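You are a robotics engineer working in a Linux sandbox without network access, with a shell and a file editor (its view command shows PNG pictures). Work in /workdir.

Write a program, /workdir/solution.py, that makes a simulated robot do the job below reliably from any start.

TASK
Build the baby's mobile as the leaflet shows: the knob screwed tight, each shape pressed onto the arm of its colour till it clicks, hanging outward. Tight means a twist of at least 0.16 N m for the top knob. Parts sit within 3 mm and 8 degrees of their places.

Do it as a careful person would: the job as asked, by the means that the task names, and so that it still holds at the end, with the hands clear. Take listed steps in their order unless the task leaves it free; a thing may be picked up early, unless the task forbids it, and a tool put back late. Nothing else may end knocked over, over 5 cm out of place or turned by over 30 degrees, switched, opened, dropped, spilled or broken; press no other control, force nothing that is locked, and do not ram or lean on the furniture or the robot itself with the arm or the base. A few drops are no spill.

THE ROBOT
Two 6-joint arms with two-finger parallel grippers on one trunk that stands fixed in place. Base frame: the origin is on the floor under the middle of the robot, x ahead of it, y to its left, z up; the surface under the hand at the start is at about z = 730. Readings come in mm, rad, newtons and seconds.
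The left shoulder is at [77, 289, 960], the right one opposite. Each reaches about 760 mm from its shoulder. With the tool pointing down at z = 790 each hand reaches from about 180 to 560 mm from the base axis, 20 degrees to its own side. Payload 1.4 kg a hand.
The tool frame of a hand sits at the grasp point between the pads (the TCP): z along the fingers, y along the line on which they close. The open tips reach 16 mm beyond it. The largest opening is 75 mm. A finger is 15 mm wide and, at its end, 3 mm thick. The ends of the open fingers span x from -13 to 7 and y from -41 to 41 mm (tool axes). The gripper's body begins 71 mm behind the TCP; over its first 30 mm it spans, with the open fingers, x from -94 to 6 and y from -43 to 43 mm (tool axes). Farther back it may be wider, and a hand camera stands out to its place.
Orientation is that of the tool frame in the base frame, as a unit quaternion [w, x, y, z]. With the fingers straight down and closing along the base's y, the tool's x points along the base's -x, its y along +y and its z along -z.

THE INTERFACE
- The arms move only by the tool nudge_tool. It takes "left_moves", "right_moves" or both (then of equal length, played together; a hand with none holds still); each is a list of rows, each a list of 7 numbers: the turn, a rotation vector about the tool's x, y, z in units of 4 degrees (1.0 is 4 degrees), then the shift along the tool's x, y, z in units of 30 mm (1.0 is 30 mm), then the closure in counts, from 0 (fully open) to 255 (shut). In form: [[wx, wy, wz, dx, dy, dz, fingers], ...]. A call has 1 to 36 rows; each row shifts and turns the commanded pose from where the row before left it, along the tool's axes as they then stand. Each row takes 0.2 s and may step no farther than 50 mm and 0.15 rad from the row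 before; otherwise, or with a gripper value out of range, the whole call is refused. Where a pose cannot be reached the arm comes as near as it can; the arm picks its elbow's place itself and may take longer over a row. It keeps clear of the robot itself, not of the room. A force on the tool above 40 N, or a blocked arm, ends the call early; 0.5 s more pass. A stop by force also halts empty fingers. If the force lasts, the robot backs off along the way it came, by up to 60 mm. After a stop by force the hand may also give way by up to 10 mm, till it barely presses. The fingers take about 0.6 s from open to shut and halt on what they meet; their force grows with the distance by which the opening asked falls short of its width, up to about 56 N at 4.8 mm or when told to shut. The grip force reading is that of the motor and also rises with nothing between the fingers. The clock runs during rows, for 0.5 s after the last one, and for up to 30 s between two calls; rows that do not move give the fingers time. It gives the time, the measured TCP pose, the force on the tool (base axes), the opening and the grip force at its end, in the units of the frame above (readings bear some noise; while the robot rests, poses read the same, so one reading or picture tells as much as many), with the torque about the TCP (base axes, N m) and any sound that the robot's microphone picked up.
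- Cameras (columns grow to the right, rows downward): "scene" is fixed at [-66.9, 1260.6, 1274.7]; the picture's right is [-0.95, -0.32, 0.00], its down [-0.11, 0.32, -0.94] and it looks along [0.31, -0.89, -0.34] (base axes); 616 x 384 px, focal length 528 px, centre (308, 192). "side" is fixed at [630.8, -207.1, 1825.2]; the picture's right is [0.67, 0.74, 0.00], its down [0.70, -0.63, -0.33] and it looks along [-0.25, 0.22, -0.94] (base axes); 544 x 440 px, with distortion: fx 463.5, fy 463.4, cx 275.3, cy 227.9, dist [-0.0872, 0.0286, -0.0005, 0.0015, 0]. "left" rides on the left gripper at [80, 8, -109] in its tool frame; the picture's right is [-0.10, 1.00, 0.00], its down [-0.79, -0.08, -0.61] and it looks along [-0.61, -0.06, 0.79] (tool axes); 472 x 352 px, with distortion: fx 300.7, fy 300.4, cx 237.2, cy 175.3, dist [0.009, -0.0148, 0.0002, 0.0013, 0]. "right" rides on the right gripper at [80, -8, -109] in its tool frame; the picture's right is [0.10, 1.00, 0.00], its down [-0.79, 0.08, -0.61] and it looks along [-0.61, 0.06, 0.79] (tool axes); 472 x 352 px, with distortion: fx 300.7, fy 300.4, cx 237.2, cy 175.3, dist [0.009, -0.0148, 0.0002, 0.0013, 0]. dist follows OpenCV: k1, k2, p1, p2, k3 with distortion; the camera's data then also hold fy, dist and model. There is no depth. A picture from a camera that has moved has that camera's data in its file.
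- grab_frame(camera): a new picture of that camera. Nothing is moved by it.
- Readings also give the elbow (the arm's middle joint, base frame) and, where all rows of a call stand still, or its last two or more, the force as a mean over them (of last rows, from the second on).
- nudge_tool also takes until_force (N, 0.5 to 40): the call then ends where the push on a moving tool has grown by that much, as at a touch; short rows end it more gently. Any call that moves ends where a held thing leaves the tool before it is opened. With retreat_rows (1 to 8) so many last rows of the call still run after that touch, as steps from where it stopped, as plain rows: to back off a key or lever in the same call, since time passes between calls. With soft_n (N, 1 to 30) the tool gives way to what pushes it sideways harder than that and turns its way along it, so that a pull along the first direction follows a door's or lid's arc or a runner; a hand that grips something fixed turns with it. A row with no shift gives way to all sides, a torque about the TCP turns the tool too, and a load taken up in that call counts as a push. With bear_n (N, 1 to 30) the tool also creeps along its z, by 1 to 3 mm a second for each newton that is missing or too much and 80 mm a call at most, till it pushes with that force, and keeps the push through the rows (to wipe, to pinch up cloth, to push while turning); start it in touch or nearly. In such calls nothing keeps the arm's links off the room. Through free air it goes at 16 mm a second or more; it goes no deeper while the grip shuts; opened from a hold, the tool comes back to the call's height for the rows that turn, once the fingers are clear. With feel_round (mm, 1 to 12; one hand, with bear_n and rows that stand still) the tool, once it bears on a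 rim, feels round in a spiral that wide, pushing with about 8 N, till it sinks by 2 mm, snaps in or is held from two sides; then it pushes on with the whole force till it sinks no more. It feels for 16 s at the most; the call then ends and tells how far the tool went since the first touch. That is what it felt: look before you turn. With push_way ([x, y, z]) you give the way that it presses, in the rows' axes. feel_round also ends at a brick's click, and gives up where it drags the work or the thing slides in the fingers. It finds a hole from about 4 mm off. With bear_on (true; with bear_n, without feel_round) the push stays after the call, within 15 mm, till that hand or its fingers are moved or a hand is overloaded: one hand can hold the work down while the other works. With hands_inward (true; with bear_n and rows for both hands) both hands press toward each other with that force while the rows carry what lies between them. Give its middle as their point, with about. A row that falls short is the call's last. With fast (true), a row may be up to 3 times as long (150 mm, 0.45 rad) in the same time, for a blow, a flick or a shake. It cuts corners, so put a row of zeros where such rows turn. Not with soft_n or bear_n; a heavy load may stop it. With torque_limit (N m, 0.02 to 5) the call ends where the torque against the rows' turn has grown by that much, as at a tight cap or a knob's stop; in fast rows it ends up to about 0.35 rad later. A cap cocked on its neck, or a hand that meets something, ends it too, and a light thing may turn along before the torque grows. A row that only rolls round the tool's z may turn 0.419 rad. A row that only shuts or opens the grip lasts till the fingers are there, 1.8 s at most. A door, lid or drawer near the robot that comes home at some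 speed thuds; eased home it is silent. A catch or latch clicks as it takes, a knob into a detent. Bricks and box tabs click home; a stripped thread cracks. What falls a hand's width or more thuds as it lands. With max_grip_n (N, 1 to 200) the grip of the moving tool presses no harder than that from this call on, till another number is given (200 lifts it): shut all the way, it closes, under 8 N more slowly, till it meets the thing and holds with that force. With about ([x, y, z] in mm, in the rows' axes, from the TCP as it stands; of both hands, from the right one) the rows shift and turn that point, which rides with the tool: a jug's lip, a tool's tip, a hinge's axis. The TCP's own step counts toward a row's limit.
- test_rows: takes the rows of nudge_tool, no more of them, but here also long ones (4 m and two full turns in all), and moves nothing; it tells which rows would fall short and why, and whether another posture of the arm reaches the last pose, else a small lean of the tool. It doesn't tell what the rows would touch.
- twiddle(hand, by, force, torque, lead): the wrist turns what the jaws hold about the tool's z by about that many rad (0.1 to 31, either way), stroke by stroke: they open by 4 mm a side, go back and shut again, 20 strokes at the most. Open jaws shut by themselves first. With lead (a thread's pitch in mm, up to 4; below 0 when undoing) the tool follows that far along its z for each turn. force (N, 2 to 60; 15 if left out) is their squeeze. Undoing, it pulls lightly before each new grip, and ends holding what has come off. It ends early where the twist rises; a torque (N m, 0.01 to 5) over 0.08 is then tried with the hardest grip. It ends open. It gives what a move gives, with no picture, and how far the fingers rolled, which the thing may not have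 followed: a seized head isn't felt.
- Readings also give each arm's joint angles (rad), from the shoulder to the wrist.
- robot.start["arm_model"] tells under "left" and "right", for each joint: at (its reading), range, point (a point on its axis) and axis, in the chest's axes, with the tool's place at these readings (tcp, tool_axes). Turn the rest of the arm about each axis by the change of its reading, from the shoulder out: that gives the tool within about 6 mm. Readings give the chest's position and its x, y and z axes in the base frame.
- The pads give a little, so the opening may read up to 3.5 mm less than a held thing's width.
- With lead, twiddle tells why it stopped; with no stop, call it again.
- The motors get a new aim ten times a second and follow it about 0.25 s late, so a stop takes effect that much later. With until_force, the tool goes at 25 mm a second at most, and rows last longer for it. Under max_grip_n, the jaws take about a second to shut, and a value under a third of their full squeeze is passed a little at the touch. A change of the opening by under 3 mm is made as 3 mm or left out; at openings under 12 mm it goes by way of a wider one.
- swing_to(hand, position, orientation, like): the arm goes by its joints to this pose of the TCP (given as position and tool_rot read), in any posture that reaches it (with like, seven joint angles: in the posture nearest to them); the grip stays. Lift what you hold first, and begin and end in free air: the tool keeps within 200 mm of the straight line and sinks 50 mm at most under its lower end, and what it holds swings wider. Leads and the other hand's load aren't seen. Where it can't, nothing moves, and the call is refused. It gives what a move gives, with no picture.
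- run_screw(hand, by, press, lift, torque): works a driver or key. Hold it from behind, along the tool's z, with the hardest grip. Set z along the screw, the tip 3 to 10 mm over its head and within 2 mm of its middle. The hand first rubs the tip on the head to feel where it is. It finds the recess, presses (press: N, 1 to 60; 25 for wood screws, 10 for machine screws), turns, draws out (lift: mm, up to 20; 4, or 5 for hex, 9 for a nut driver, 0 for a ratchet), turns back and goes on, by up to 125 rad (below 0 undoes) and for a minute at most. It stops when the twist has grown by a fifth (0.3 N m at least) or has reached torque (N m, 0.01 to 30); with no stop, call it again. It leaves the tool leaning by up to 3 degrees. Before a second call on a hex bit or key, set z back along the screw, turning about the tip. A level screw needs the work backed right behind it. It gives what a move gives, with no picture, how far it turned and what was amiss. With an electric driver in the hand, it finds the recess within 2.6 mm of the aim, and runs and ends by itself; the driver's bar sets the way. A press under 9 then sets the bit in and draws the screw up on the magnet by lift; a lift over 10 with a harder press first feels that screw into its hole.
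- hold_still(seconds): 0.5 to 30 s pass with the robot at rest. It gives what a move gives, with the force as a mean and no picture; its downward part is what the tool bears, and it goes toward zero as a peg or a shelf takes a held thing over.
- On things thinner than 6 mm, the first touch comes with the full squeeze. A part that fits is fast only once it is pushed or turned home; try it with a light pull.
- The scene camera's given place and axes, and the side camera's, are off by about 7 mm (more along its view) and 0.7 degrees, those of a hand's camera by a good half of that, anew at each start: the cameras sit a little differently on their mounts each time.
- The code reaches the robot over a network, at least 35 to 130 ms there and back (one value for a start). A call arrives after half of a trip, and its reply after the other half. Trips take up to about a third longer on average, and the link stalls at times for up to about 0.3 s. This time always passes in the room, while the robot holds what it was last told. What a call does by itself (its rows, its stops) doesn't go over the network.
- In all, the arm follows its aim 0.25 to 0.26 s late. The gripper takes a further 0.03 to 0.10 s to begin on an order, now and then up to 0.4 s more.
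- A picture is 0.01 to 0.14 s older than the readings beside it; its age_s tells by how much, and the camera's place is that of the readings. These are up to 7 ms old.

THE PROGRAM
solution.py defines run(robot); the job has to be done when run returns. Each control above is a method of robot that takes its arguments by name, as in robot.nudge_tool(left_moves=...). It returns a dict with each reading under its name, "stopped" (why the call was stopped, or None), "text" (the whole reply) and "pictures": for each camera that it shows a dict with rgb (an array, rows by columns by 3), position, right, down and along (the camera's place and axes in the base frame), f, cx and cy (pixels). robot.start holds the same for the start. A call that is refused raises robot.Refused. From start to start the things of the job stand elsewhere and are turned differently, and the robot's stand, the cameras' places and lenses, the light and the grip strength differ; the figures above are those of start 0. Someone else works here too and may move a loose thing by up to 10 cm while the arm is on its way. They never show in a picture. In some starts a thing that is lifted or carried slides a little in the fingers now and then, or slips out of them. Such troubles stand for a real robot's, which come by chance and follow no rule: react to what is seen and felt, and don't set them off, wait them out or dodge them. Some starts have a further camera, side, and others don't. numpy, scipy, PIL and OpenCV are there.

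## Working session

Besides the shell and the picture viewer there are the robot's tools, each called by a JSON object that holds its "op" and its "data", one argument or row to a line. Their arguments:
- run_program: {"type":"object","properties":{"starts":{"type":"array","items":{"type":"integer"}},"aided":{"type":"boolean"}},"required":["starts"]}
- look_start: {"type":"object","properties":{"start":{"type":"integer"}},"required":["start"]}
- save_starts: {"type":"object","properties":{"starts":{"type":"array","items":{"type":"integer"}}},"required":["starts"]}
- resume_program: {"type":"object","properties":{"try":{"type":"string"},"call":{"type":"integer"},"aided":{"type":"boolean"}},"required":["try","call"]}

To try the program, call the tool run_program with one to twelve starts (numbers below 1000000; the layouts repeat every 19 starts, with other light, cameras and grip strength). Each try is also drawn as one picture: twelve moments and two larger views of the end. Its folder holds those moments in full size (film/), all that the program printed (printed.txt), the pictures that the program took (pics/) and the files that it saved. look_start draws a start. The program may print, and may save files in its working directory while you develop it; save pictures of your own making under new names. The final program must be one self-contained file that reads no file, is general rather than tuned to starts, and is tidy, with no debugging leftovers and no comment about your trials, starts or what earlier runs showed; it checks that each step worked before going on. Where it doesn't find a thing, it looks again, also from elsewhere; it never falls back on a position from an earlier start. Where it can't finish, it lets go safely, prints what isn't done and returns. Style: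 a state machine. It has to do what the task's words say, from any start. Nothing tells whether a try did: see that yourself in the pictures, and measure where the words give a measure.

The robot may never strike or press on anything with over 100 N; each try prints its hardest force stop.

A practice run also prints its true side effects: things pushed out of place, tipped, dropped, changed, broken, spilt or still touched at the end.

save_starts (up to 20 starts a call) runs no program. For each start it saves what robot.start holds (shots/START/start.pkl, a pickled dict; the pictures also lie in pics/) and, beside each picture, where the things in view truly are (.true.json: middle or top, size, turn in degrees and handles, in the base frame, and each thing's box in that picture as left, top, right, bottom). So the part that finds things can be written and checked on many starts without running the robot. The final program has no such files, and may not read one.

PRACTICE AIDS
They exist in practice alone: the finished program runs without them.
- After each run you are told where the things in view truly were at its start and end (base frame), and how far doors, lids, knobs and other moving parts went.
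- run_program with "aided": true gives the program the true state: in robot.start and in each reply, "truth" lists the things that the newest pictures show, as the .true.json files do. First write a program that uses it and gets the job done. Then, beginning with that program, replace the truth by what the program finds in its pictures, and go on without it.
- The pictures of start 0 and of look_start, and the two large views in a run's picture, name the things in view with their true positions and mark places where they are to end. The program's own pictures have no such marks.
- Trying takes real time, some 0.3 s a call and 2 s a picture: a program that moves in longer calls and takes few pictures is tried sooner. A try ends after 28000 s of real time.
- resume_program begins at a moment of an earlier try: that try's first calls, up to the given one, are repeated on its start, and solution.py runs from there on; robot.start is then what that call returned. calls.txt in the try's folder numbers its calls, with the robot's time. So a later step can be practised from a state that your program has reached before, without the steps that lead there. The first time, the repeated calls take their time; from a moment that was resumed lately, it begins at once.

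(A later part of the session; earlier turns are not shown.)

{"op": "run_program", "data": {
  "starts": [15,16,17,18,38,39,44,45,47,48,49,50],
  "aided": true
}}

```text
start 15: the program ran to its end; ended at 1901 s after 965 calls; force stops 0; side effects: none; picture: runs/045_start15/film.png
truly, at the start (base frame, mm): weighted foot middle [475.0, 24.0, 760.0], turned 87.0 degrees; mobile mast middle [320.0, 87.0, 749.0], turned 104.0 degrees; hub disc middle [738.0, 360.0, 734.0], turned -4.0 degrees; yellow and blue arm middle [468.0, 378.0, 748.0], turned -90.0 degrees; pink and teal arm middle [325.0, 460.0, 748.0], turned 79.0 degrees; orange and purple arm middle [403.0, 378.0, 748.0], turned 90.0 degrees; top knob middle [470.0, 189.0, 751.0], turned 61.0 degrees; yellow hanging star middle [489.0, -167.0, 745.0], turned 93.0 degrees; blue hanging cloud middle [383.0, -297.0, 799.0], turned 0.0 degrees; pink hanging heart middle [303.0, -128.0, 744.0], turned -104.0 degrees; teal hanging fish middle [513.0, -297.0, 800.0], turned 0.0 degrees; orange hanging sun middle [315.0, -178.0, 745.0], turned -172.0 degrees; purple hanging moon middle [575.0, -359.0, 755.0], turned -50.0 degrees; green project board middle [420.0, 88.0, 782.0], turned -90.0 degrees; baby mobile leaflet middle [741.0, 60.0, 863.0], turned -100.0 degrees
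truly, at the end (base frame, mm): weighted foot middle [304.0, 84.0, 760.0], turned -144.0 degrees; mobile mast middle [304.0, 84.0, 856.0], turned 33.0 degrees; hub disc middle [304.0, 84.0, 915.0], turned -145.0 degrees; yellow and blue arm middle [304.0, 84.0, 928.0], turned 93.0 degrees; pink and teal arm middle [304.0, 84.0, 938.0], turned 154.0 degrees; orange and purple arm middle [304.0, 84.0, 948.0], turned -146.0 degrees; top knob middle [304.0, 84.0, 961.0], turned -35.0 degrees; yellow hanging star middle [297.0, 196.0, 897.0], turned 94.0 degrees; blue hanging cloud middle [311.0, -28.0, 903.0], turned 94.0 degrees; pink hanging heart middle [204.0, 134.0, 907.0], turned 151.0 degrees; teal hanging fish middle [404.0, 34.0, 913.0], turned 150.0 degrees; orange hanging sun middle [211.0, 22.0, 915.0], turned -150.0 degrees; purple hanging moon middle [400.0, 142.0, 915.0], turned -146.0 degrees
[612 1115s] press (heart): out of the right hand's reach
[617 1120s] verify (heart): it hasn't gone home
[965 1901s] The mobile is built.
calls 965 clock 1901 real 3099 cpu 245

start 16: the program ran to its end; ended at 2090 s after 1100 calls; force stops 0; side effects: none; picture: runs/045_start16/film.png
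truly, at the start (base frame, mm): weighted foot middle [419.0, -164.0, 760.0], turned -115.0 degrees; mobile mast middle [271.0, -89.0, 749.0], turned 104.0 degrees; hub disc middle [522.0, -28.0, 743.0], turned 176.0 degrees; yellow and blue arm middle [504.0, 327.0, 748.0], turned 30.0 degrees; pink and teal arm middle [287.0, 202.0, 748.0], turned -89.0 degrees; orange and purple arm middle [352.0, 291.0, 748.0], turned 85.0 degrees; top knob middle [425.0, 54.0, 751.0], turned 16.0 degrees; yellow hanging star middle [427.0, -528.0, 745.0], turned 3.0 degrees; blue hanging cloud middle [338.0, -473.0, 799.0], turned 1.0 degrees; pink hanging heart middle [234.0, -262.0, 745.0], turned -128.0 degrees; teal hanging fish middle [468.0, -471.0, 800.0], turned 1.0 degrees; orange hanging sun middle [280.0, -452.0, 745.0], turned 43.0 degrees; purple hanging moon middle [493.0, -364.0, 755.0], turned 111.0 degrees; green project board middle [371.0, -87.0, 782.0], turned -89.0 degrees; toddler t-shirt middle [508.0, 538.0, 765.0], its own corners (two of the hem, then the upper outer ends) [[415.0, 514.0, 734.0], [508.0, 508.0, 731.0], [584.0, 473.0, 733.0], [476.0, 633.0, 731.0]], the middle of its top edge [599.0, 579.0, 739.0], 22% lying open
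truly, at the end (base frame, mm): weighted foot middle [369.0, 31.0, 760.0], turned 145.0 degrees; mobile mast middle [369.0, 31.0, 856.0], turned -158.0 degrees; hub disc middle [369.0, 31.0, 915.0], turned 84.0 degrees; yellow and blue arm middle [369.0, 31.0, 928.0], turned -155.0 degrees; pink and teal arm middle [369.0, 31.0, 938.0], turned -95.0 degrees; orange and purple arm middle [369.0, 31.0, 948.0], turned -35.0 degrees; top knob middle [369.0, 31.0, 961.0], turned -66.0 degrees; yellow hanging star middle [267.0, -16.0, 897.0], turned -152.0 degrees; blue hanging cloud middle [470.0, 78.0, 903.0], turned -155.0 degrees; pink hanging heart middle [358.0, -80.0, 907.0], turned -95.0 degrees; teal hanging fish middle [380.0, 142.0, 914.0], turned -99.0 degrees; orange hanging sun middle [460.0, -33.0, 915.0], turned -31.0 degrees; purple hanging moon middle [281.0, 100.0, 916.0], turned -36.0 degrees; toddler t-shirt middle [508.0, 538.0, 765.0], its own corners (two of the hem, then the upper outer ends) [[415.0, 514.0, 734.0], [508.0, 508.0, 731.0], [584.0, 473.0, 733.0], [476.0, 633.0, 731.0]], the middle of its top edge [599.0, 579.0, 739.0], 22% lying open; green project board middle [372.0, -88.0, 782.0], turned -89.0 degrees
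[111 204s] slide_on (mast): its seat has moved
[592 1110s] hang_on (cloud): the left hand hasn't followed its command
[601 1130s] hang_on (cloud): its seat has moved
[1100 2090s] The mobile is built.
calls 1100 clock 2090 real 3342 cpu 250

start 17: the program ran to its end; ended at 1684 s after 894 calls; force stops 0; side effects: none; picture: runs/045_start17/film.png
truly, at the start (base frame, mm): weighted foot middle [478.0, -80.0, 760.0], turned 46.0 degrees; mobile mast middle [325.0, 15.0, 749.0], turned 103.0 degrees; hub disc middle [548.0, 52.0, 743.0], turned 94.0 degrees; yellow and blue arm middle [623.0, 383.0, 739.0], turned -87.0 degrees; pink and teal arm middle [324.0, 328.0, 748.0], turned -73.0 degrees; orange and purple arm middle [410.0, 305.0, 748.0], turned 90.0 degrees; top knob middle [492.0, 293.0, 751.0], turned 50.0 degrees; yellow hanging star middle [582.0, -369.0, 745.0], turned 97.0 degrees; blue hanging cloud middle [385.0, -370.0, 799.0], turned 0.0 degrees; pink hanging heart middle [285.0, -387.0, 742.0], turned 180.0 degrees; teal hanging fish middle [515.0, -371.0, 800.0], turned 0.0 degrees; orange hanging sun middle [314.0, -277.0, 745.0], turned -72.0 degrees; purple hanging moon middle [481.0, 134.0, 755.0], turned 5.0 degrees; green project board middle [425.0, 15.0, 782.0], turned -90.0 degrees
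truly, at the end (base frame, mm): weighted foot middle [308.0, 26.0, 760.0], turned -18.0 degrees; mobile mast middle [308.0, 26.0, 856.0], turned 40.0 degrees; hub disc middle [307.0, 26.0, 915.0], turned -23.0 degrees; yellow and blue arm middle [307.0, 27.0, 928.0], turned 94.0 degrees; pink and teal arm middle [307.0, 27.0, 938.0], turned 155.0 degrees; orange and purple arm middle [307.0, 27.0, 948.0], turned -145.0 degrees; top knob middle [307.0, 27.0, 961.0], turned -84.0 degrees; yellow hanging star middle [299.0, 138.0, 897.0], turned 96.0 degrees; blue hanging cloud middle [315.0, -85.0, 903.0], turned 90.0 degrees; pink hanging heart middle [206.0, 75.0, 907.0], turned 152.0 degrees; teal hanging fish middle [408.0, -22.0, 914.0], turned 152.0 degrees; orange hanging sun middle [215.0, -37.0, 915.0], turned -145.0 degrees; purple hanging moon middle [403.0, 86.0, 915.0], turned -148.0 degrees
[263 435s] pick (orange/purple arm): the left hand was stopped: stopped in row 6 (left hand): the held thing left the tool; the commanded pose is now the measured one
[894 1684s] The mobile is built.
calls 894 clock 1684 real 2675 cpu 209

start 18: the program ran to its end; ended at 1560 s after 793 calls; force stops 0; side effects: none; picture: runs/045_start18/film.png
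truly, at the start (base frame, mm): weighted foot middle [508.0, 52.0, 760.0], turned -90.0 degrees; mobile mast middle [368.0, 52.0, 749.0], turned 100.0 degrees; hub disc middle [693.0, 324.0, 734.0], turned -159.0 degrees; yellow and blue arm middle [519.0, 342.0, 748.0], turned -90.0 degrees; pink and teal arm middle [378.0, 330.0, 748.0], turned 87.0 degrees; orange and purple arm middle [458.0, 280.0, 748.0], turned -92.0 degrees; top knob middle [561.0, 156.0, 751.0], turned 144.0 degrees; yellow hanging star middle [628.0, -58.0, 740.0], turned 135.0 degrees; blue hanging cloud middle [428.0, -333.0, 799.0], turned 0.0 degrees; pink hanging heart middle [351.0, -121.0, 744.0], turned -156.0 degrees; teal hanging fish middle [558.0, -334.0, 800.0], turned 0.0 degrees; orange hanging sun middle [365.0, -223.0, 745.0], turned 42.0 degrees; purple hanging moon middle [653.0, -213.0, 750.0], turned 0.0 degrees; green project board middle [468.0, 52.0, 782.0], turned -90.0 degrees
truly, at the end (base frame, mm): weighted foot middle [359.0, 97.0, 760.0], turned 6.0 degrees; mobile mast middle [360.0, 95.0, 856.0], turned -54.0 degrees; hub disc middle [361.0, 94.0, 915.0], turned -172.0 degrees; yellow and blue arm middle [361.0, 94.0, 929.0], turned -172.0 degrees; pink and teal arm middle [361.0, 93.0, 938.0], turned -112.0 degrees; orange and purple arm middle [361.0, 93.0, 948.0], turned -52.0 degrees; top knob middle [361.0, 93.0, 961.0], turned 145.0 degrees; yellow hanging star middle [250.0, 79.0, 898.0], turned -170.0 degrees; blue hanging cloud middle [472.0, 109.0, 902.0], turned -172.0 degrees; pink hanging heart middle [318.0, -9.0, 905.0], turned -114.0 degrees; teal hanging fish middle [404.0, 197.0, 915.0], turned -116.0 degrees; orange hanging sun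 middle [430.0, 6.0, 913.0], turned -48.0 degrees; purple hanging moon middle [653.0, -213.0, 750.0], turned 0.0 degrees; baby mobile leaflet middle [773.0, 51.0, 863.0], turned -90.0 degrees; green project board middle [469.0, 52.0, 782.0], turned -90.0 degrees
[760 1426s] choose (moon): no grasp in reach
[765 1447s] choose (moon): no grasp in reach
[769 1463s] choose (moon): no grasp in reach
[773 1477s] choose (moon): no grasp in reach
[777 1493s] choose (moon): no grasp in reach
[781 1508s] choose (moon): no grasp in reach
[785 1524s] choose (moon): no grasp in reach
[789 1544s] choose (moon): no grasp in reach
[793 1559s] choose (moon): no grasp in reach
calls 793 clock 1559 real 2487 cpu 307

start 38: the program ran to its end; ended at 1951 s after 1004 calls; force stops 0; side effects: none; picture: runs/045_start38/film.png
truly, at the start (base frame, mm): weighted foot middle [526.0, -32.0, 760.0], turned 119.0 degrees; mobile mast middle [321.0, 73.0, 749.0], turned 115.0 degrees; hub disc middle [568.0, 287.0, 743.0], turned 164.0 degrees; yellow and blue arm middle [479.0, 359.0, 748.0], turned -92.0 degrees; pink and teal arm middle [354.0, 442.0, 748.0], turned 92.0 degrees; orange and purple arm middle [414.0, 360.0, 748.0], turned 88.0 degrees; top knob middle [543.0, 172.0, 751.0], turned -19.0 degrees; yellow hanging star middle [555.0, -188.0, 745.0], turned -141.0 degrees; blue hanging cloud middle [370.0, -313.0, 799.0], turned -2.0 degrees; pink hanging heart middle [280.0, -216.0, 744.0], turned 178.0 degrees; teal hanging fish middle [500.0, -318.0, 800.0], turned -2.0 degrees; orange hanging sun middle [285.0, -321.0, 745.0], turned -6.0 degrees; purple hanging moon middle [419.0, -409.0, 752.0], turned -92.0 degrees; green project board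 middle [421.0, 70.0, 782.0], turned -92.0 degrees; toddler t-shirt middle [558.0, 688.0, 765.0], its own corners (two of the hem, then the upper outer ends) [[465.0, 664.0, 734.0], [558.0, 658.0, 731.0], [634.0, 623.0, 733.0], [526.0, 783.0, 731.0]], the middle of its top edge [649.0, 729.0, 739.0], 22% lying open
truly, at the end (base frame, mm): weighted foot middle [312.0, 42.0, 760.0], turned 145.0 degrees; mobile mast middle [312.0, 42.0, 856.0], turned 83.0 degrees; hub disc middle [312.0, 42.0, 915.0], turned 140.0 degrees; yellow and blue arm middle [312.0, 42.0, 928.0], turned 79.0 degrees; pink and teal arm middle [312.0, 42.0, 938.0], turned 139.0 degrees; orange and purple arm middle [312.0, 42.0, 948.0], turned -161.0 degrees; top knob middle [312.0, 42.0, 961.0], turned -106.0 degrees; yellow hanging star middle [332.0, 152.0, 897.0], turned 81.0 degrees; blue hanging cloud middle [291.0, -68.0, 903.0], turned 82.0 degrees; pink hanging heart middle [227.0, 115.0, 907.0], turned 139.0 degrees; teal hanging fish middle [396.0, -32.0, 913.0], turned 136.0 degrees; orange hanging sun middle [206.0, 5.0, 915.0], turned -164.0 degrees; purple hanging moon middle [419.0, 74.0, 916.0], turned -163.0 degrees
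[508 933s] hang_on (fish): the left hand hasn't followed its command
[1004 1951s] The mobile is built.
calls 1004 clock 1951 real 3106 cpu 233

start 39: the program ran to its end; ended at 3911 s after 2229 calls; force stops 0; side effects: none; picture: runs/045_start39/film.png
truly, at the start (base frame, mm): weighted foot middle [438.0, 8.0, 760.0], turned -85.0 degrees; mobile mast middle [317.0, 2.0, 749.0], turned 95.0 degrees; hub disc middle [568.0, 239.0, 743.0], turned -95.0 degrees; yellow and blue arm middle [470.0, 290.0, 748.0], turned -91.0 degrees; pink and teal arm middle [340.0, 292.0, 748.0], turned -91.0 degrees; orange and purple arm middle [405.0, 291.0, 748.0], turned 89.0 degrees; top knob middle [573.0, 16.0, 751.0], turned 159.0 degrees; yellow hanging star middle [577.0, -229.0, 741.0], turned -11.0 degrees; blue hanging cloud middle [373.0, -383.0, 799.0], turned -1.0 degrees; pink hanging heart middle [286.0, -241.0, 744.0], turned -174.0 degrees; teal hanging fish middle [503.0, -385.0, 800.0], turned -1.0 degrees; orange hanging sun middle [338.0, -460.0, 740.0], turned 141.0 degrees; purple hanging moon middle [445.0, -276.0, 755.0], turned -27.0 degrees; green project board middle [417.0, 1.0, 782.0], turned -91.0 degrees
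truly, at the end (base frame, mm): weighted foot middle [303.0, 47.0, 760.0], turned 101.0 degrees; mobile mast middle [303.0, 47.0, 856.0], turned -78.0 degrees; hub disc middle [303.0, 47.0, 915.0], turned 47.0 degrees; yellow and blue arm middle [303.0, 47.0, 928.0], turned 167.0 degrees; pink and teal arm middle [303.0, 47.0, 938.0], turned -132.0 degrees; orange and purple arm middle [303.0, 47.0, 948.0], turned -73.0 degrees; top knob middle [303.0, 47.0, 961.0], turned 138.0 degrees; yellow hanging star middle [194.0, 71.0, 897.0], turned 170.0 degrees; blue hanging cloud middle [412.0, 22.0, 903.0], turned 163.0 degrees; pink hanging heart middle [228.0, -36.0, 907.0], turned -129.0 degrees; teal hanging fish middle [378.0, 130.0, 913.0], turned -133.0 degrees; orange hanging sun middle [336.0, -60.0, 915.0], turned -70.0 degrees; purple hanging moon middle [277.0, 156.0, 915.0], turned -75.0 degrees; toddler t-shirt middle [558.0, 638.0, 765.0], its own corners (two of the hem, then the upper outer ends) [[465.0, 614.0, 734.0], [558.0, 608.0, 731.0], [634.0, 573.0, 733.0], [526.0, 733.0, 731.0]], the middle of its top edge [649.0, 679.0, 739.0], 22% lying open
[343 578s] slide_on (orange/purple arm): its seat has moved
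[367 630s] slide_on (orange/purple arm): out of the left hand's reach
[769 1285s] start_thread (knob): it doesn't go onto its seat
[1016 1629s] start_thread (knob): it doesn't go onto its seat
[1278 1999s] start_thread (knob): it doesn't go onto its seat
[1885 3113s] pick (star): it has been moved
[2115 3667s] inspect (cloud): it doesn't hang on its pin any more
[2229 3911s] locate (cloud): not found
calls 2229 clock 3911 real 6780 cpu 564

start 44: the program ran to its end; ended at 1647 s after 859 calls; force stops 0; side effects: none; picture: runs/045_start44/film.png
truly, at the start (base frame, mm): weighted foot middle [380.0, -246.0, 760.0], turned 98.0 degrees; mobile mast middle [275.0, -135.0, 749.0], turned 91.0 degrees; hub disc middle [609.0, 217.0, 734.0], turned -63.0 degrees; yellow and blue arm middle [423.0, 90.0, 748.0], turned -83.0 degrees; pink and teal arm middle [295.0, 155.0, 748.0], turned -90.0 degrees; orange and purple arm middle [360.0, 155.0, 748.0], turned 90.0 degrees; top knob middle [525.0, 145.0, 751.0], turned 122.0 degrees; yellow hanging star middle [537.0, -162.0, 741.0], turned 3.0 degrees; blue hanging cloud middle [336.0, -520.0, 799.0], turned 0.0 degrees; pink hanging heart middle [309.0, -579.0, 740.0], turned 93.0 degrees; teal hanging fish middle [466.0, -520.0, 800.0], turned 0.0 degrees; orange hanging sun middle [244.0, -473.0, 744.0], turned 180.0 degrees; purple hanging moon middle [569.0, -439.0, 752.0], turned 0.0 degrees; green project board middle [375.0, -135.0, 782.0], turned -90.0 degrees
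truly, at the end (base frame, mm): weighted foot middle [294.0, -39.0, 760.0], turned -175.0 degrees; mobile mast middle [294.0, -39.0, 856.0], turned -176.0 degrees; hub disc middle [294.0, -39.0, 915.0], turned -51.0 degrees; yellow and blue arm middle [294.0, -39.0, 928.0], turned 9.0 degrees; pink and teal arm middle [294.0, -39.0, 938.0], turned 68.0 degrees; orange and purple arm middle [294.0, -39.0, 948.0], turned 129.0 degrees; top knob middle [294.0, -39.0, 961.0], turned 155.0 degrees; yellow hanging star middle [405.0, -21.0, 897.0], turned 13.0 degrees; blue hanging cloud middle [184.0, -57.0, 903.0], turned 10.0 degrees; pink hanging heart middle [337.0, 65.0, 907.0], turned 64.0 degrees; teal hanging fish middle [252.0, -143.0, 913.0], turned 68.0 degrees; orange hanging sun middle [224.0, 48.0, 915.0], turned 129.0 degrees; purple hanging moon middle [361.0, -129.0, 915.0], turned 131.0 degrees; toddler t-shirt middle [508.0, 488.0, 765.0], its own corners (two of the hem, then the upper outer ends) [[415.0, 464.0, 734.0], [508.0, 458.0, 731.0], [584.0, 423.0, 733.0], [476.0, 584.0, 731.0]], the middle of its top edge [599.0, 529.0, 739.0], 22% lying open; green project board middle [375.0, -135.0, 782.0], turned -90.0 degrees
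[612 1151s] hang_on (heart): out of the right hand's reach
[649 1212s] release (heart): out of the right hand's reach
[859 1647s] The mobile is built.
calls 859 clock 1647 real 2702 cpu 197

start 45: the program ran to its end; ended at 1652 s after 849 calls; force stops 0; side effects: none; picture: runs/045_start45/film.png
truly, at the start (base frame, mm): weighted foot middle [545.0, 31.0, 760.0], turned 78.0 degrees; mobile mast middle [327.0, 6.0, 749.0], turned 123.0 degrees; hub disc middle [534.0, 183.0, 743.0], turned -6.0 degrees; yellow and blue arm middle [470.0, 299.0, 748.0], turned -89.0 degrees; pink and teal arm middle [316.0, 303.0, 748.0], turned -88.0 degrees; orange and purple arm middle [405.0, 298.0, 748.0], turned 91.0 degrees; top knob middle [569.0, 369.0, 751.0], turned 158.0 degrees; yellow hanging star middle [461.0, -357.0, 745.0], turned 5.0 degrees; blue hanging cloud middle [396.0, -378.0, 799.0], turned 1.0 degrees; pink hanging heart middle [298.0, -252.0, 744.0], turned -137.0 degrees; teal hanging fish middle [526.0, -375.0, 800.0], turned 1.0 degrees; orange hanging sun middle [423.0, -303.0, 745.0], turned -32.0 degrees; purple hanging moon middle [606.0, -371.0, 755.0], turned -25.0 degrees; green project board middle [427.0, 8.0, 782.0], turned -89.0 degrees
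truly, at the end (base frame, mm): weighted foot middle [316.0, 52.0, 760.0], turned 165.0 degrees; mobile mast middle [317.0, 52.0, 856.0], turned -76.0 degrees; hub disc middle [316.0, 52.0, 915.0], turned 99.0 degrees; yellow and blue arm middle [317.0, 52.0, 928.0], turned 98.0 degrees; pink and teal arm middle [317.0, 52.0, 938.0], turned 159.0 degrees; orange and purple arm middle [317.0, 52.0, 948.0], turned -142.0 degrees; top knob middle [317.0, 52.0, 961.0], turned -126.0 degrees; yellow hanging star middle [301.0, 163.0, 897.0], turned 98.0 degrees; blue hanging cloud middle [332.0, -59.0, 903.0], turned 94.0 degrees; pink hanging heart middle [212.0, 93.0, 907.0], turned 155.0 degrees; teal hanging fish middle [421.0, 12.0, 913.0], turned 156.0 degrees; orange hanging sun middle [228.0, -16.0, 915.0], turned -142.0 degrees; purple hanging moon middle [408.0, 116.0, 915.0], turned -145.0 degrees
[698 1358s] carry (star): it doesn't sit in the hand as it should
[849 1652s] The mobile is built.
calls 849 clock 1652 real 2618 cpu 192

start 47: the program ran to its end; ended at 2916 s after 1512 calls; force stops 0; side effects: none; picture: runs/045_start47/film.png
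truly, at the start (base frame, mm): weighted foot middle [385.0, -182.0, 760.0], turned 91.0 degrees; mobile mast middle [265.0, -69.0, 749.0], turned 95.0 degrees; hub disc middle [509.0, 248.0, 743.0], turned -53.0 degrees; yellow and blue arm middle [432.0, 264.0, 748.0], turned -96.0 degrees; pink and teal arm middle [290.0, 220.0, 748.0], turned -91.0 degrees; orange and purple arm middle [355.0, 219.0, 748.0], turned 89.0 degrees; top knob middle [447.0, 49.0, 751.0], turned 117.0 degrees; yellow hanging star middle [509.0, -141.0, 740.0], turned -172.0 degrees; blue hanging cloud middle [319.0, -455.0, 799.0], turned -1.0 degrees; pink hanging heart middle [264.0, -372.0, 744.0], turned 92.0 degrees; teal hanging fish middle [449.0, -458.0, 800.0], turned -1.0 degrees; orange hanging sun middle [217.0, -298.0, 742.0], turned 179.0 degrees; purple hanging moon middle [463.0, -7.0, 755.0], turned 6.0 degrees; green project board middle [365.0, -71.0, 782.0], turned -91.0 degrees; baby mobile leaflet middle [688.0, -132.0, 863.0], turned -92.0 degrees
truly, at the end (base frame, mm): weighted foot middle [292.0, 135.0, 760.0], turned 139.0 degrees; mobile mast middle [292.0, 135.0, 856.0], turned 77.0 degrees; hub disc middle [292.0, 135.0, 915.0], turned -101.0 degrees; yellow and blue arm middle [292.0, 134.0, 928.0], turned 139.0 degrees; pink and teal arm middle [292.0, 135.0, 938.0], turned -160.0 degrees; orange and purple arm middle [292.0, 135.0, 948.0], turned -101.0 degrees; top knob middle [292.0, 135.0, 961.0], turned 161.0 degrees; yellow hanging star middle [207.0, 208.0, 897.0], turned 143.0 degrees; blue hanging cloud middle [376.0, 61.0, 903.0], turned 135.0 degrees; pink hanging heart middle [186.0, 97.0, 907.0], turned -161.0 degrees; teal hanging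 fish middle [397.0, 172.0, 914.0], turned -161.0 degrees; orange hanging sun middle [270.0, 25.0, 915.0], turned -106.0 degrees; purple hanging moon middle [318.0, 243.0, 915.0], turned -101.0 degrees; toddler t-shirt middle [508.0, 538.0, 765.0], its own corners (two of the hem, then the upper outer ends) [[415.0, 514.0, 734.0], [508.0, 508.0, 731.0], [584.0, 473.0, 733.0], [476.0, 633.0, 731.0]], the middle of its top edge [599.0, 579.0, 739.0], 22% lying open; green project board middle [365.0, -71.0, 782.0], turned -91.0 degrees
[309 567s] carry (orange/purple arm): the left hand was stopped: stopped in row 6 (left hand): the held thing left the tool; the commanded pose is now the measured one
[555 1073s] hang_on (cloud): its seat isn't where it was
[1106 2104s] hang_on (star): it doesn't go onto its seat
[1512 2916s] The mobile is built.
calls 1512 clock 2916 real 4323 cpu 296

start 48: the program ran to its end; ended at 1800 s after 976 calls; force stops 0; side effects: none; picture: runs/045_start48/film.png
truly, at the start (base frame, mm): weighted foot middle [473.0, -91.0, 760.0], turned 161.0 degrees; mobile mast middle [316.0, -58.0, 749.0], turned 104.0 degrees; hub disc middle [582.0, 153.0, 743.0], turned 19.0 degrees; yellow and blue arm middle [482.0, 310.0, 748.0], turned -94.0 degrees; pink and teal arm middle [296.0, 299.0, 748.0], turned 88.0 degrees; orange and purple arm middle [412.0, 229.0, 748.0], turned 88.0 degrees; top knob middle [589.0, 338.0, 751.0], turned 52.0 degrees; yellow hanging star middle [565.0, -243.0, 741.0], turned 18.0 degrees; blue hanging cloud middle [362.0, -445.0, 799.0], turned -2.0 degrees; pink hanging heart middle [289.0, -468.0, 744.0], turned 103.0 degrees; teal hanging fish middle [492.0, -450.0, 800.0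], turned -2.0 degrees; orange hanging sun middle [365.0, -514.0, 745.0], turned 156.0 degrees; purple hanging moon middle [565.0, -366.0, 755.0], turned 3.0 degrees; green project board middle [416.0, -61.0, 782.0], turned -92.0 degrees
truly, at the end (base frame, mm): weighted foot middle [303.0, 48.0, 760.0], turned -86.0 degrees; mobile mast middle [303.0, 48.0, 856.0], turned -145.0 degrees; hub disc middle [303.0, 48.0, 915.0], turned 101.0 degrees; yellow and blue arm middle [303.0, 48.0, 928.0], turned -141.0 degrees; pink and teal arm middle [303.0, 48.0, 938.0], turned -81.0 degrees; orange and purple arm middle [303.0, 48.0, 948.0], turned -21.0 degrees; top knob middle [303.0, 48.0, 961.0], turned 116.0 degrees; yellow hanging star middle [217.0, -23.0, 897.0], turned -140.0 degrees; blue hanging cloud middle [390.0, 119.0, 903.0], turned -141.0 degrees; pink hanging heart middle [322.0, -63.0, 907.0], turned -80.0 degrees; teal hanging fish middle [285.0, 158.0, 914.0], turned -84.0 degrees; orange hanging sun middle [408.0, 8.0, 915.0], turned -22.0 degrees; purple hanging moon middle [201.0, 93.0, 916.0], turned -24.0 degrees
[764 1389s] pick (moon): the fingers are 0 mm apart, not 20
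[976 1800s] The mobile is built.
calls 976 clock 1800 real 2973 cpu 216

start 49: the program ran to its end; ended at 1876 s after 1007 calls; force stops 0; side effects: none; picture: runs/045_start49/film.png
truly, at the start (base frame, mm): weighted foot middle [500.0, -75.0, 760.0], turned 154.0 degrees; mobile mast middle [316.0, 54.0, 749.0], turned 110.0 degrees; hub disc middle [624.0, 433.0, 734.0], turned 86.0 degrees; yellow and blue arm middle [465.0, 345.0, 748.0], turned -90.0 degrees; pink and teal arm middle [335.0, 345.0, 748.0], turned -90.0 degrees; orange and purple arm middle [400.0, 345.0, 748.0], turned 90.0 degrees; top knob middle [616.0, 316.0, 742.0], turned -164.0 degrees; yellow hanging star middle [616.0, -203.0, 740.0], turned -163.0 degrees; blue hanging cloud middle [378.0, -330.0, 799.0], turned 0.0 degrees; pink hanging heart middle [304.0, -379.0, 745.0], turned 41.0 degrees; teal hanging fish middle [508.0, -330.0, 800.0], turned 0.0 degrees; orange hanging sun middle [280.0, -277.0, 745.0], turned -120.0 degrees; purple hanging moon middle [441.0, -398.0, 755.0], turned -119.0 degrees; green project board middle [416.0, 55.0, 782.0], turned -90.0 degrees
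truly, at the end (base frame, mm): weighted foot middle [300.0, 38.0, 760.0], turned 145.0 degrees; mobile mast middle [300.0, 37.0, 856.0], turned 83.0 degrees; hub disc middle [300.0, 37.0, 915.0], turned -42.0 degrees; yellow and blue arm middle [300.0, 37.0, 928.0], turned 78.0 degrees; pink and teal arm middle [300.0, 37.0, 938.0], turned 138.0 degrees; orange and purple arm middle [300.0, 37.0, 948.0], turned -162.0 degrees; top knob middle [300.0, 37.0, 961.0], turned 109.0 degrees; yellow hanging star middle [324.0, 147.0, 897.0], turned 77.0 degrees; blue hanging cloud middle [277.0, -72.0, 903.0], turned 78.0 degrees; pink hanging heart middle [217.0, 112.0, 907.0], turned 138.0 degrees; teal hanging fish middle [383.0, -38.0, 914.0], turned 134.0 degrees; orange hanging sun middle [194.0, 2.0, 915.0], turned -157.0 degrees; purple hanging moon middle [409.0, 66.0, 916.0], turned -162.0 degrees
[750 1371s] verify (heart): it hasn't gone home
[1007 1876s] The mobile is built.
calls 1007 clock 1876 real 2995 cpu 189

start 50: the program ran to its end; ended at 1716 s after 922 calls; force stops 0; side effects: none; picture: runs/045_start50/film.png
truly, at the start (base frame, mm): weighted foot middle [375.0, -227.0, 760.0], turned -86.0 degrees; mobile mast middle [275.0, -135.0, 749.0], turned 90.0 degrees; hub disc middle [533.0, 3.0, 743.0], turned 113.0 degrees; yellow and blue arm middle [425.0, 155.0, 748.0], turned -90.0 degrees; pink and teal arm middle [269.0, 177.0, 748.0], turned -89.0 degrees; orange and purple arm middle [360.0, 155.0, 748.0], turned 90.0 degrees; top knob middle [481.0, 151.0, 751.0], turned -43.0 degrees; yellow hanging star middle [520.0, -215.0, 745.0], turned 98.0 degrees; blue hanging cloud middle [335.0, -520.0,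 799.0], turned 0.0 degrees; pink hanging heart middle [263.0, -469.0, 744.0], turned 133.0 degrees; teal hanging fish middle [465.0, -520.0, 800.0], turned 0.0 degrees; orange hanging sun middle [315.0, -349.0, 745.0], turned 109.0 degrees; purple hanging moon middle [425.0, -432.0, 755.0], turned 178.0 degrees; green project board middle [375.0, -135.0, 782.0], turned -90.0 degrees; baby mobile leaflet middle [716.0, -188.0, 863.0], turned -88.0 degrees
truly, at the end (base frame, mm): weighted foot middle [375.0, -35.0, 760.0], turned -99.0 degrees; mobile mast middle [375.0, -35.0, 856.0], turned 137.0 degrees; hub disc middle [375.0, -35.0, 915.0], turned -103.0 degrees; yellow and blue arm middle [375.0, -35.0, 928.0], turned 132.0 degrees; pink and teal arm middle [375.0, -35.0, 938.0], turned -166.0 degrees; orange and purple arm middle [375.0, -35.0, 948.0], turned -106.0 degrees; top knob middle [375.0, -35.0, 961.0], turned 61.0 degrees; yellow hanging star middle [299.0, 48.0, 897.0], turned 130.0 degrees; blue hanging cloud middle [450.0, -118.0, 903.0], turned 132.0 degrees; pink hanging heart middle [266.0, -63.0, 907.0], turned -163.0 degrees; teal hanging fish middle [483.0, -7.0, 913.0], turned -166.0 degrees; orange hanging sun middle [344.0, -143.0, 915.0], turned -105.0 degrees; purple hanging moon middle [410.0, 71.0, 915.0], turned -106.0 degrees; toddler t-shirt middle [508.0, 488.0, 765.0], its own corners (two of the hem, then the upper outer ends) [[415.0, 464.0, 734.0], [508.0, 458.0, 731.0], [584.0, 423.0, 733.0], [476.0, 583.0, 731.0]], the middle of its top edge [599.0, 529.0, 739.0], 22% lying open; green project board middle [381.0, -131.0, 782.0], turned -89.0 degrees
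[689 1282s] pick (moon): the fingers are 0 mm apart, not 49
[713 1336s] carry (moon): the right hand was stopped: row 13 (row 13: joint 4 at its end (1 is at the shoulder); short by 10.0 mm and 0.017 rad)
[922 1716s] The mobile is built.
calls 922 clock 1716 real 2629 cpu 194
```

```bash
cd /workdir; cat > dev/z9.py <<'EOF'
import re,glob
num=lambda s:[float(x) for x in s.split()]
for run in sorted(glob.glob('runs/'+sys.argv[1]+'_start*')):
    C=pickle.load(open(run+'/calls.pkl','rb'));T={}
    for c in C:
        for t in c[3].get('truth') or []: T[t['name']]=t
    out=[];part=None
    for l in open(run+'/log.txt'):
        m=re.search(r'== HANG_ON (\S+)',l)
        if m: part=m.group(1);pr=None;fit=None
        if '== CHOOSE' in l: part=None
        if not part: continue
        m=re.search(r' fit \[(.*?)\]',l)
        if m: fit=num(m.group(1))
        m=re.search(r' press (\d+) (\S+) \[(.*?)\]',l)
        if m: pr=m.group(1),m.group(2)[0],num(m.group(3));n=1
        m=re.search(r' seated \[(.*?)\]',l)
        if m:
            arm=seats_of(None,part)[0].parent;tr=(T[TRUE[part]]['yaw']-T[TRUE[arm]]['yaw']+90)%180-90
            out.append('%s %s y%.0f/%.0f/%.0f/%.0f'%(part[:2],''.join(pr[:2]) if pr else '-',fit[5] if fit else 99,pr[2][5] if pr else 99,num(m.group(1))[5],tr))
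    print(run[14:],' | '.join(out))
EOF
dev/r.sh dev/z9.py 045
```

```text
15 fi 12T y-0/-0/-4/-4 | cl 22T y-0/0/1/1 | he - y-1/99/-3/-3 | he 16T y0/-0/-3/-3 | mo 22T y-0/-1/0/0 | st 8T y0/-0/-1/1 | su 16T y-0/-0/-4/-4
16 fi 22T y-0/0/-4/-4 | cl 22T y0/0/0/0 | su 16T y0/1/2/4 | he 16T y0/0/1/0 | mo 16T y0/0/-0/-1 | st 12T y0/1/1/3
17 cl 12T y0/-0/-4/-4 | fi 16T y-0/0/-2/-3 | su 16T y-1/0/1/0 | he 22T y1/-1/-2/-3 | st 8T y-0/0/1/2 | mo 12T y0/1/5/-3
18 fi 16T y-0/-0/-4/-4 | cl 22T y-0/0/1/0 | su 12T y0/0/3/4 | st 12T y0/-0/2/2 | he 22T y2/0/-0/-2
38 fi 22T y-0/1/-3/-3 | cl 16T y-0/0/3/3 | mo 22T y-0/1/-1/-2 | st 12T y0/0/2/2 | he 22T y0/1/1/0 | su 16T y0/-0/-3/-3
39 cl 12T y0/0/-3/-4 | fi 16T y-0/-0/-1/-1 | su 16T y1/1/5/3 | mo 22T y-0/1/-2/-2 | he 16T y1/1/3/3 | st 12T y0/0/3/3
44 st 12T y-0/0/4/4 | fi 16T y-0/0/1/0 | cl 16T y-0/0/1/1 | mo 22T y1/-1/1/2 | su 8T y-0/-1/-0/0
45 cl 16T y-0/-0/-4/-4 | fi 16T y-0/-0/-3/-3 | he 16T y0/-0/-3/-4 | mo 16T y0/1/-3/-3 | st 8T y-0/0/0/0 | su 22T y0/1/-0/0
47 cl 16T y-1/-0/-4/-4 | fi 12T y0/-0/-1/-1 | mo 16T y-0/-0/0/0 | st 12T y0/0/3/4 | he 16T y0/-0/1/-1 | su 16T y-0/-1/-4/-5
48 fi 12T y-0/1/-3/-3 | cl 16T y0/0/-0/0 | su 22T y0/0/-0/-1 | he 16T y0/0/0/1 | mo 12T y-0/0/-3/-3 | st 8T y-0/0/1/1
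49 fi 22T y-0/0/-4/-4 | cl 16T y-0/-0/0/0 | su 22T y-0/0/4/5 | he 28F y1/1/3/0 | he 22T y0/1/0/0 | mo 22T y0/-0/0/0 | st 12T y1/0/-0/-1
50 st 12T y0/0/-1/-2 | fi 16T y-0/0/-0/0 | cl 16T y0/-0/0/0 | he 22T y0/2/2/3 | mo 12T y1/0/-1/0 | su 16T y-0/-0/0/1
```

```bash
cd /workdir; ./ff 045_start16 586 603 | cut -c1-140; ./ff 045_start38 502 509 | cut -c1-140; ./ff 045_start15 606 618 | cut -c1-150;  ./ff 045_start44 605 650 | cut -c1-130; ./ff 045_start49 722 751 | cut -c1-150
```

```text
--- 045_start16 586-603
[587] fit [ 6.1 -7.01 12.33 0.05 1.82 -2.71] 0.97 [ 0.28 0.25 -0.77] mast [356.45 33.4 ] [-0.08 -1.67]
[592] hang_on (cloud): the left hand hasn't followed its command
[592] == RECOVER cloud
[595] == CHOOSE cloud
[595] == CARRY cloud
[599] == HANG_ON cloud
[601] regain [np.float64(1255.4117529709201), 0]
[601] hang_on (cloud): its seat has moved
[601] == RECOVER cloud
[603] == CHOOSE cloud
[603] == LOCATE cloud
--- 045_start38 502-509
[503] lifted 17.0 [ 0.1 -0.24 -0.12 0.18 -1.64 -0.44]
[503] == CARRY fish
[506] == HANG_ON fish
[508] hang_on (fish): the left hand hasn't followed its command
[508] == RECOVER fish
--- 045_start15 606-618
[609] fit [ 0.04 0.52 13.7 -0. 0.02 -0.05] 0.19 [ 2.4 0.7 -0.6] mast [315.06 79.41] [-0.07 0.07]
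[610] peck 0 [-0.19 -0.26 2.61 -1.81 -0.7 0.07] [-0.8 -1.4 1.7]
[612] fit [-0.67 -0.4 3.02 -1.92 -0.91 -0.52] 0.32 [-0.8 -1.4 1.7] mast [314.72 79.39] [-0.02 -0.1 ]
[612] == PRESS heart
[612] press (heart): out of the right hand's reach
[612] == RECOVER heart
[613] == RELEASE heart
[615] == VERIFY heart
[617] seated [-0.16 -0.06 1.94 -0.51 -0.01 -2.54] [ 0.09 -0.15] 0.15742196504749942
[617] verify (heart): it hasn't gone home
[617] == RECOVER heart
--- 045_start44 605-650
[606] at grasp [ 0.57 -0.24 0.63] [-0.2 0.5 3. ]
[607] gripped 16.9 18.0
[609] lifted 16.9 [ 1.14 -0.09 0.31 -0.49 0.06 -1.33]
[609] == CARRY heart
[612] == HANG_ON heart
[612] hang_on (heart): out of the right hand's reach
[612] == RECOVER heart
[615] == CHOOSE heart
[615] == CARRY heart
[617] == HANG_ON heart
[624] fit [-0.7 -0.43 17.49 0.05 0.02 0.18] 0.12 [ 0.3 0.3 -1.8] mast [307.66 -43.7 ] [-0.08 0.19]
[631] fit [-1.12 -0.93 14.6 0.35 0.27 0.36] 0.12 [-2.1 2. -1.5] mast [307.67 -43.79] [-0.05 0.17]
[638] fit [ 0.32 -0.51 12.18 -0.12 -0.07 0.24] 0.14 [-2.18 2.59 -1.39] mast [307.77 -43.83] [-0.06 0.32]
[639] peck 0 [ 0.22 -0.84 2.2 -3.43 -0.56 0.11] [-1.9 1.6 1.3]
[641] fit [-0.1 -0.31 2.18 -3.38 -0.83 0.59] 0.17 [-1.9 1.6 1.3] mast [307.79 -43.81] [0.02 0.22]
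[641] == PRESS heart
[642] press 8 False [ 0.06 1.51 -0.3 -0.04 -0.35 -0.23] [-0.27 2.48 7.32] [298, -41, 760], 19.0, 0 [295, -44, 856], 18.0, 3)
[643] press 12 False [ 0.26 2.56 -1.92 -0.08 -0.53 -0.53] [-0.16 0.09 8.69] [298, -41, 760], 19.0, 0 [295, -44, 856], 19.0, 3)
[644] press 16 False [ 0.92 2.94 -3.25 0.14 -0.79 -0.9 ] [-0.74 1.19 10.47] [298, -41, 760], 19.0, 0 [295, -45, 856], 19.0, 3)
[645] press 16 False [ 1.82 5.85 -2.97 -0.29 0.88 -1.9 ] [-0.17 0.23 10.43] [298, -41, 760], 19.0, 0 [296, -45, 856], 19.0, 3)
[646] press 16 False [ 2.17 3.15 -3.12 0.23 -3.11 -0.97] [-0.04 2.02 9.48] [298, -41, 760], 19.0, 0 [296, -45, 856], 19.0, 3)
[647] nudge_tool heard: snap
[647] press 16 True [ 2.49 1.47 -5.23 1.3 -1.3 -1.5 ] [ 0.42 2.48 11.88] [298, -41, 760], 19.0, 0 [295, -45, 856], 18.0, 4)
[648] == RELEASE heart
[649] release (heart): out of the right hand's reach
[649] == RECOVER heart
--- 045_start49 722-751
[723] fit [-0.38 -0.68 13.7 -0.09 -0.31 0.02] 0.11 [2.1 0.8 1.3] mast [318.25 42.5 ] [-0.2 -0.13]
[724] peck 0 [-0.1 -1.58 2.94 -1.66 -1.93 0.08] [-1.4 -1.7 0.4]
[726] fit [ 0.26 -0.25 2.75 -1.46 -2.08 0.89] 0.13 [-1.4 -1.7 0.4] mast [318.14 42.66] [ 0.04 -0.13]
[726] == PRESS heart
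[727] press 8 False [ 0.07 -1.4 -0.53 -0.79 -0.38 0.17] [0.71 0.75 7.43] [308, 39, 760], -119.0, 0 [307, 36, 856], -178.0, 2)
[728] press 12 False [ 1.19 -3.21 -3.23 -1.09 -0.16 0.46] [ 1.08 -0.01 10.95] [308, 39, 760], -119.0, 0 [307, 35, 856], -178.0, 3)
[729] press 16 False [ 2.15 -4.32 -5.54 -1.29 -0.56 0.4 ] [ 1.82 -0.51 12.34] [308, 39, 760], -119.0, 0 [307, 35, 856], -179.0, 3)
[730] press 16 False [ 2.65 -5.42 -6.23 -1.31 1.6 0.47] [ 0.39 -0.2 11.73] [308, 39, 760], -119.0, 0 [306, 34, 856], -179.0, 3)
[731] press 16 False [ 1.57 -6.03 -5.04 -1.74 -3.11 0.3 ] [2.62 0.7 8.57] [308, 39, 760], -119.0, 0 [307, 35, 856], -179.0, 3)
[732] press 16 False [ 2.05 -5.5 -5.65 0.4 -1.01 0.16] [ 1.74 0.14 11.55] [308, 39, 760], -119.0, 0 [306, 35, 856], -179.0, 3)
[733] press 16 False [ 1.65 -2.29 -5.34 -2.78 -0.74 0.36] [ 2.05 -0.95 10.62] [308, 39, 760], -119.0, 0 [308, 35, 856], -179.0, 3)
[734] press 22 False [ 4.47 -5.72 -8.15 -1.97 -1.05 0.42] [-1.51 1.03 12.31] [308, 39, 760], -119.0, 0 [306, 33, 856], -179.0, 4)
[735] press 22 False [ 4.37 -5.46 -8.37 -1.67 1.11 0.33] [ 0.52 -1.08 15.07] [308, 39, 760], -119.0, 0 [306, 34, 856], -179.0, 4)
[736] press 22 False [ 2.55 -6.62 -7.28 -2.16 -3.38 0.55] [ 3.2 -0.35 13.07] [308, 39, 760], -119.0, 0 [307, 35, 856], -179.0, 3)
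[737] press 22 False [ 3.49 -7.08 -8.45 0.02 -1.22 0.47] [ 1.05 0.01 15.67] [308, 39, 760], -119.0, 0 [306, 34, 856], -179.0, 4)
[738] press 22 False [ 3.39 -3.07 -7.82 -2.86 -0.99 0.36] [ 1.91 -3.11 13.57] [308, 39, 760], -119.0, 0 [307, 34, 856], -179.0, 4)
[739] press 28 False [ 4.25 -7.05 -10.18 -2.28 -1.18 0.55] [-0.27 1.22 16.16] [308, 40, 760], -119.0, 0 [306, 33, 856], -179.0, 4)
[740] press 28 False [ 4.53 -5.94 -11.16 -2.24 0.6 0.38] [ 1.97 -2.5 20.4 ] [308, 40, 760], -119.0, 0 [306, 34, 856], -179.0, 4)
[741] press 28 False [ 4.07 -6.76 -9.38 -2.42 -3.26 0.91] [-0.28 1.35 14.74] [308, 40, 760], -119.0, 0 [306, 34, 856], -179.0, 4)
[742] press 28 False [ 5.67 -9.22 -12.14 -0.52 -1.7 0.98] [ 0.28 0.98 17.51] [308, 40, 760], -119.0, 0 [305, 33, 857], -179.0, 4)
[743] press 28 False [ 4. -4.61 -9.49 -3.8 -1.14 0.51] [ 1.81 -2.84 18.98] [308, 40, 760], -119.0, 0 [307, 34, 856], -179.0, 4)
[744] == RELEASE heart
[746] == VERIFY heart
[750] seated [ 0.17 -0.68 1.87 -0.55 0.46 2.98] [ 1.02 -1.4 ] 0.18438459060502876
[750] verify (heart): it hasn't gone home
[750] == RECOVER heart
```

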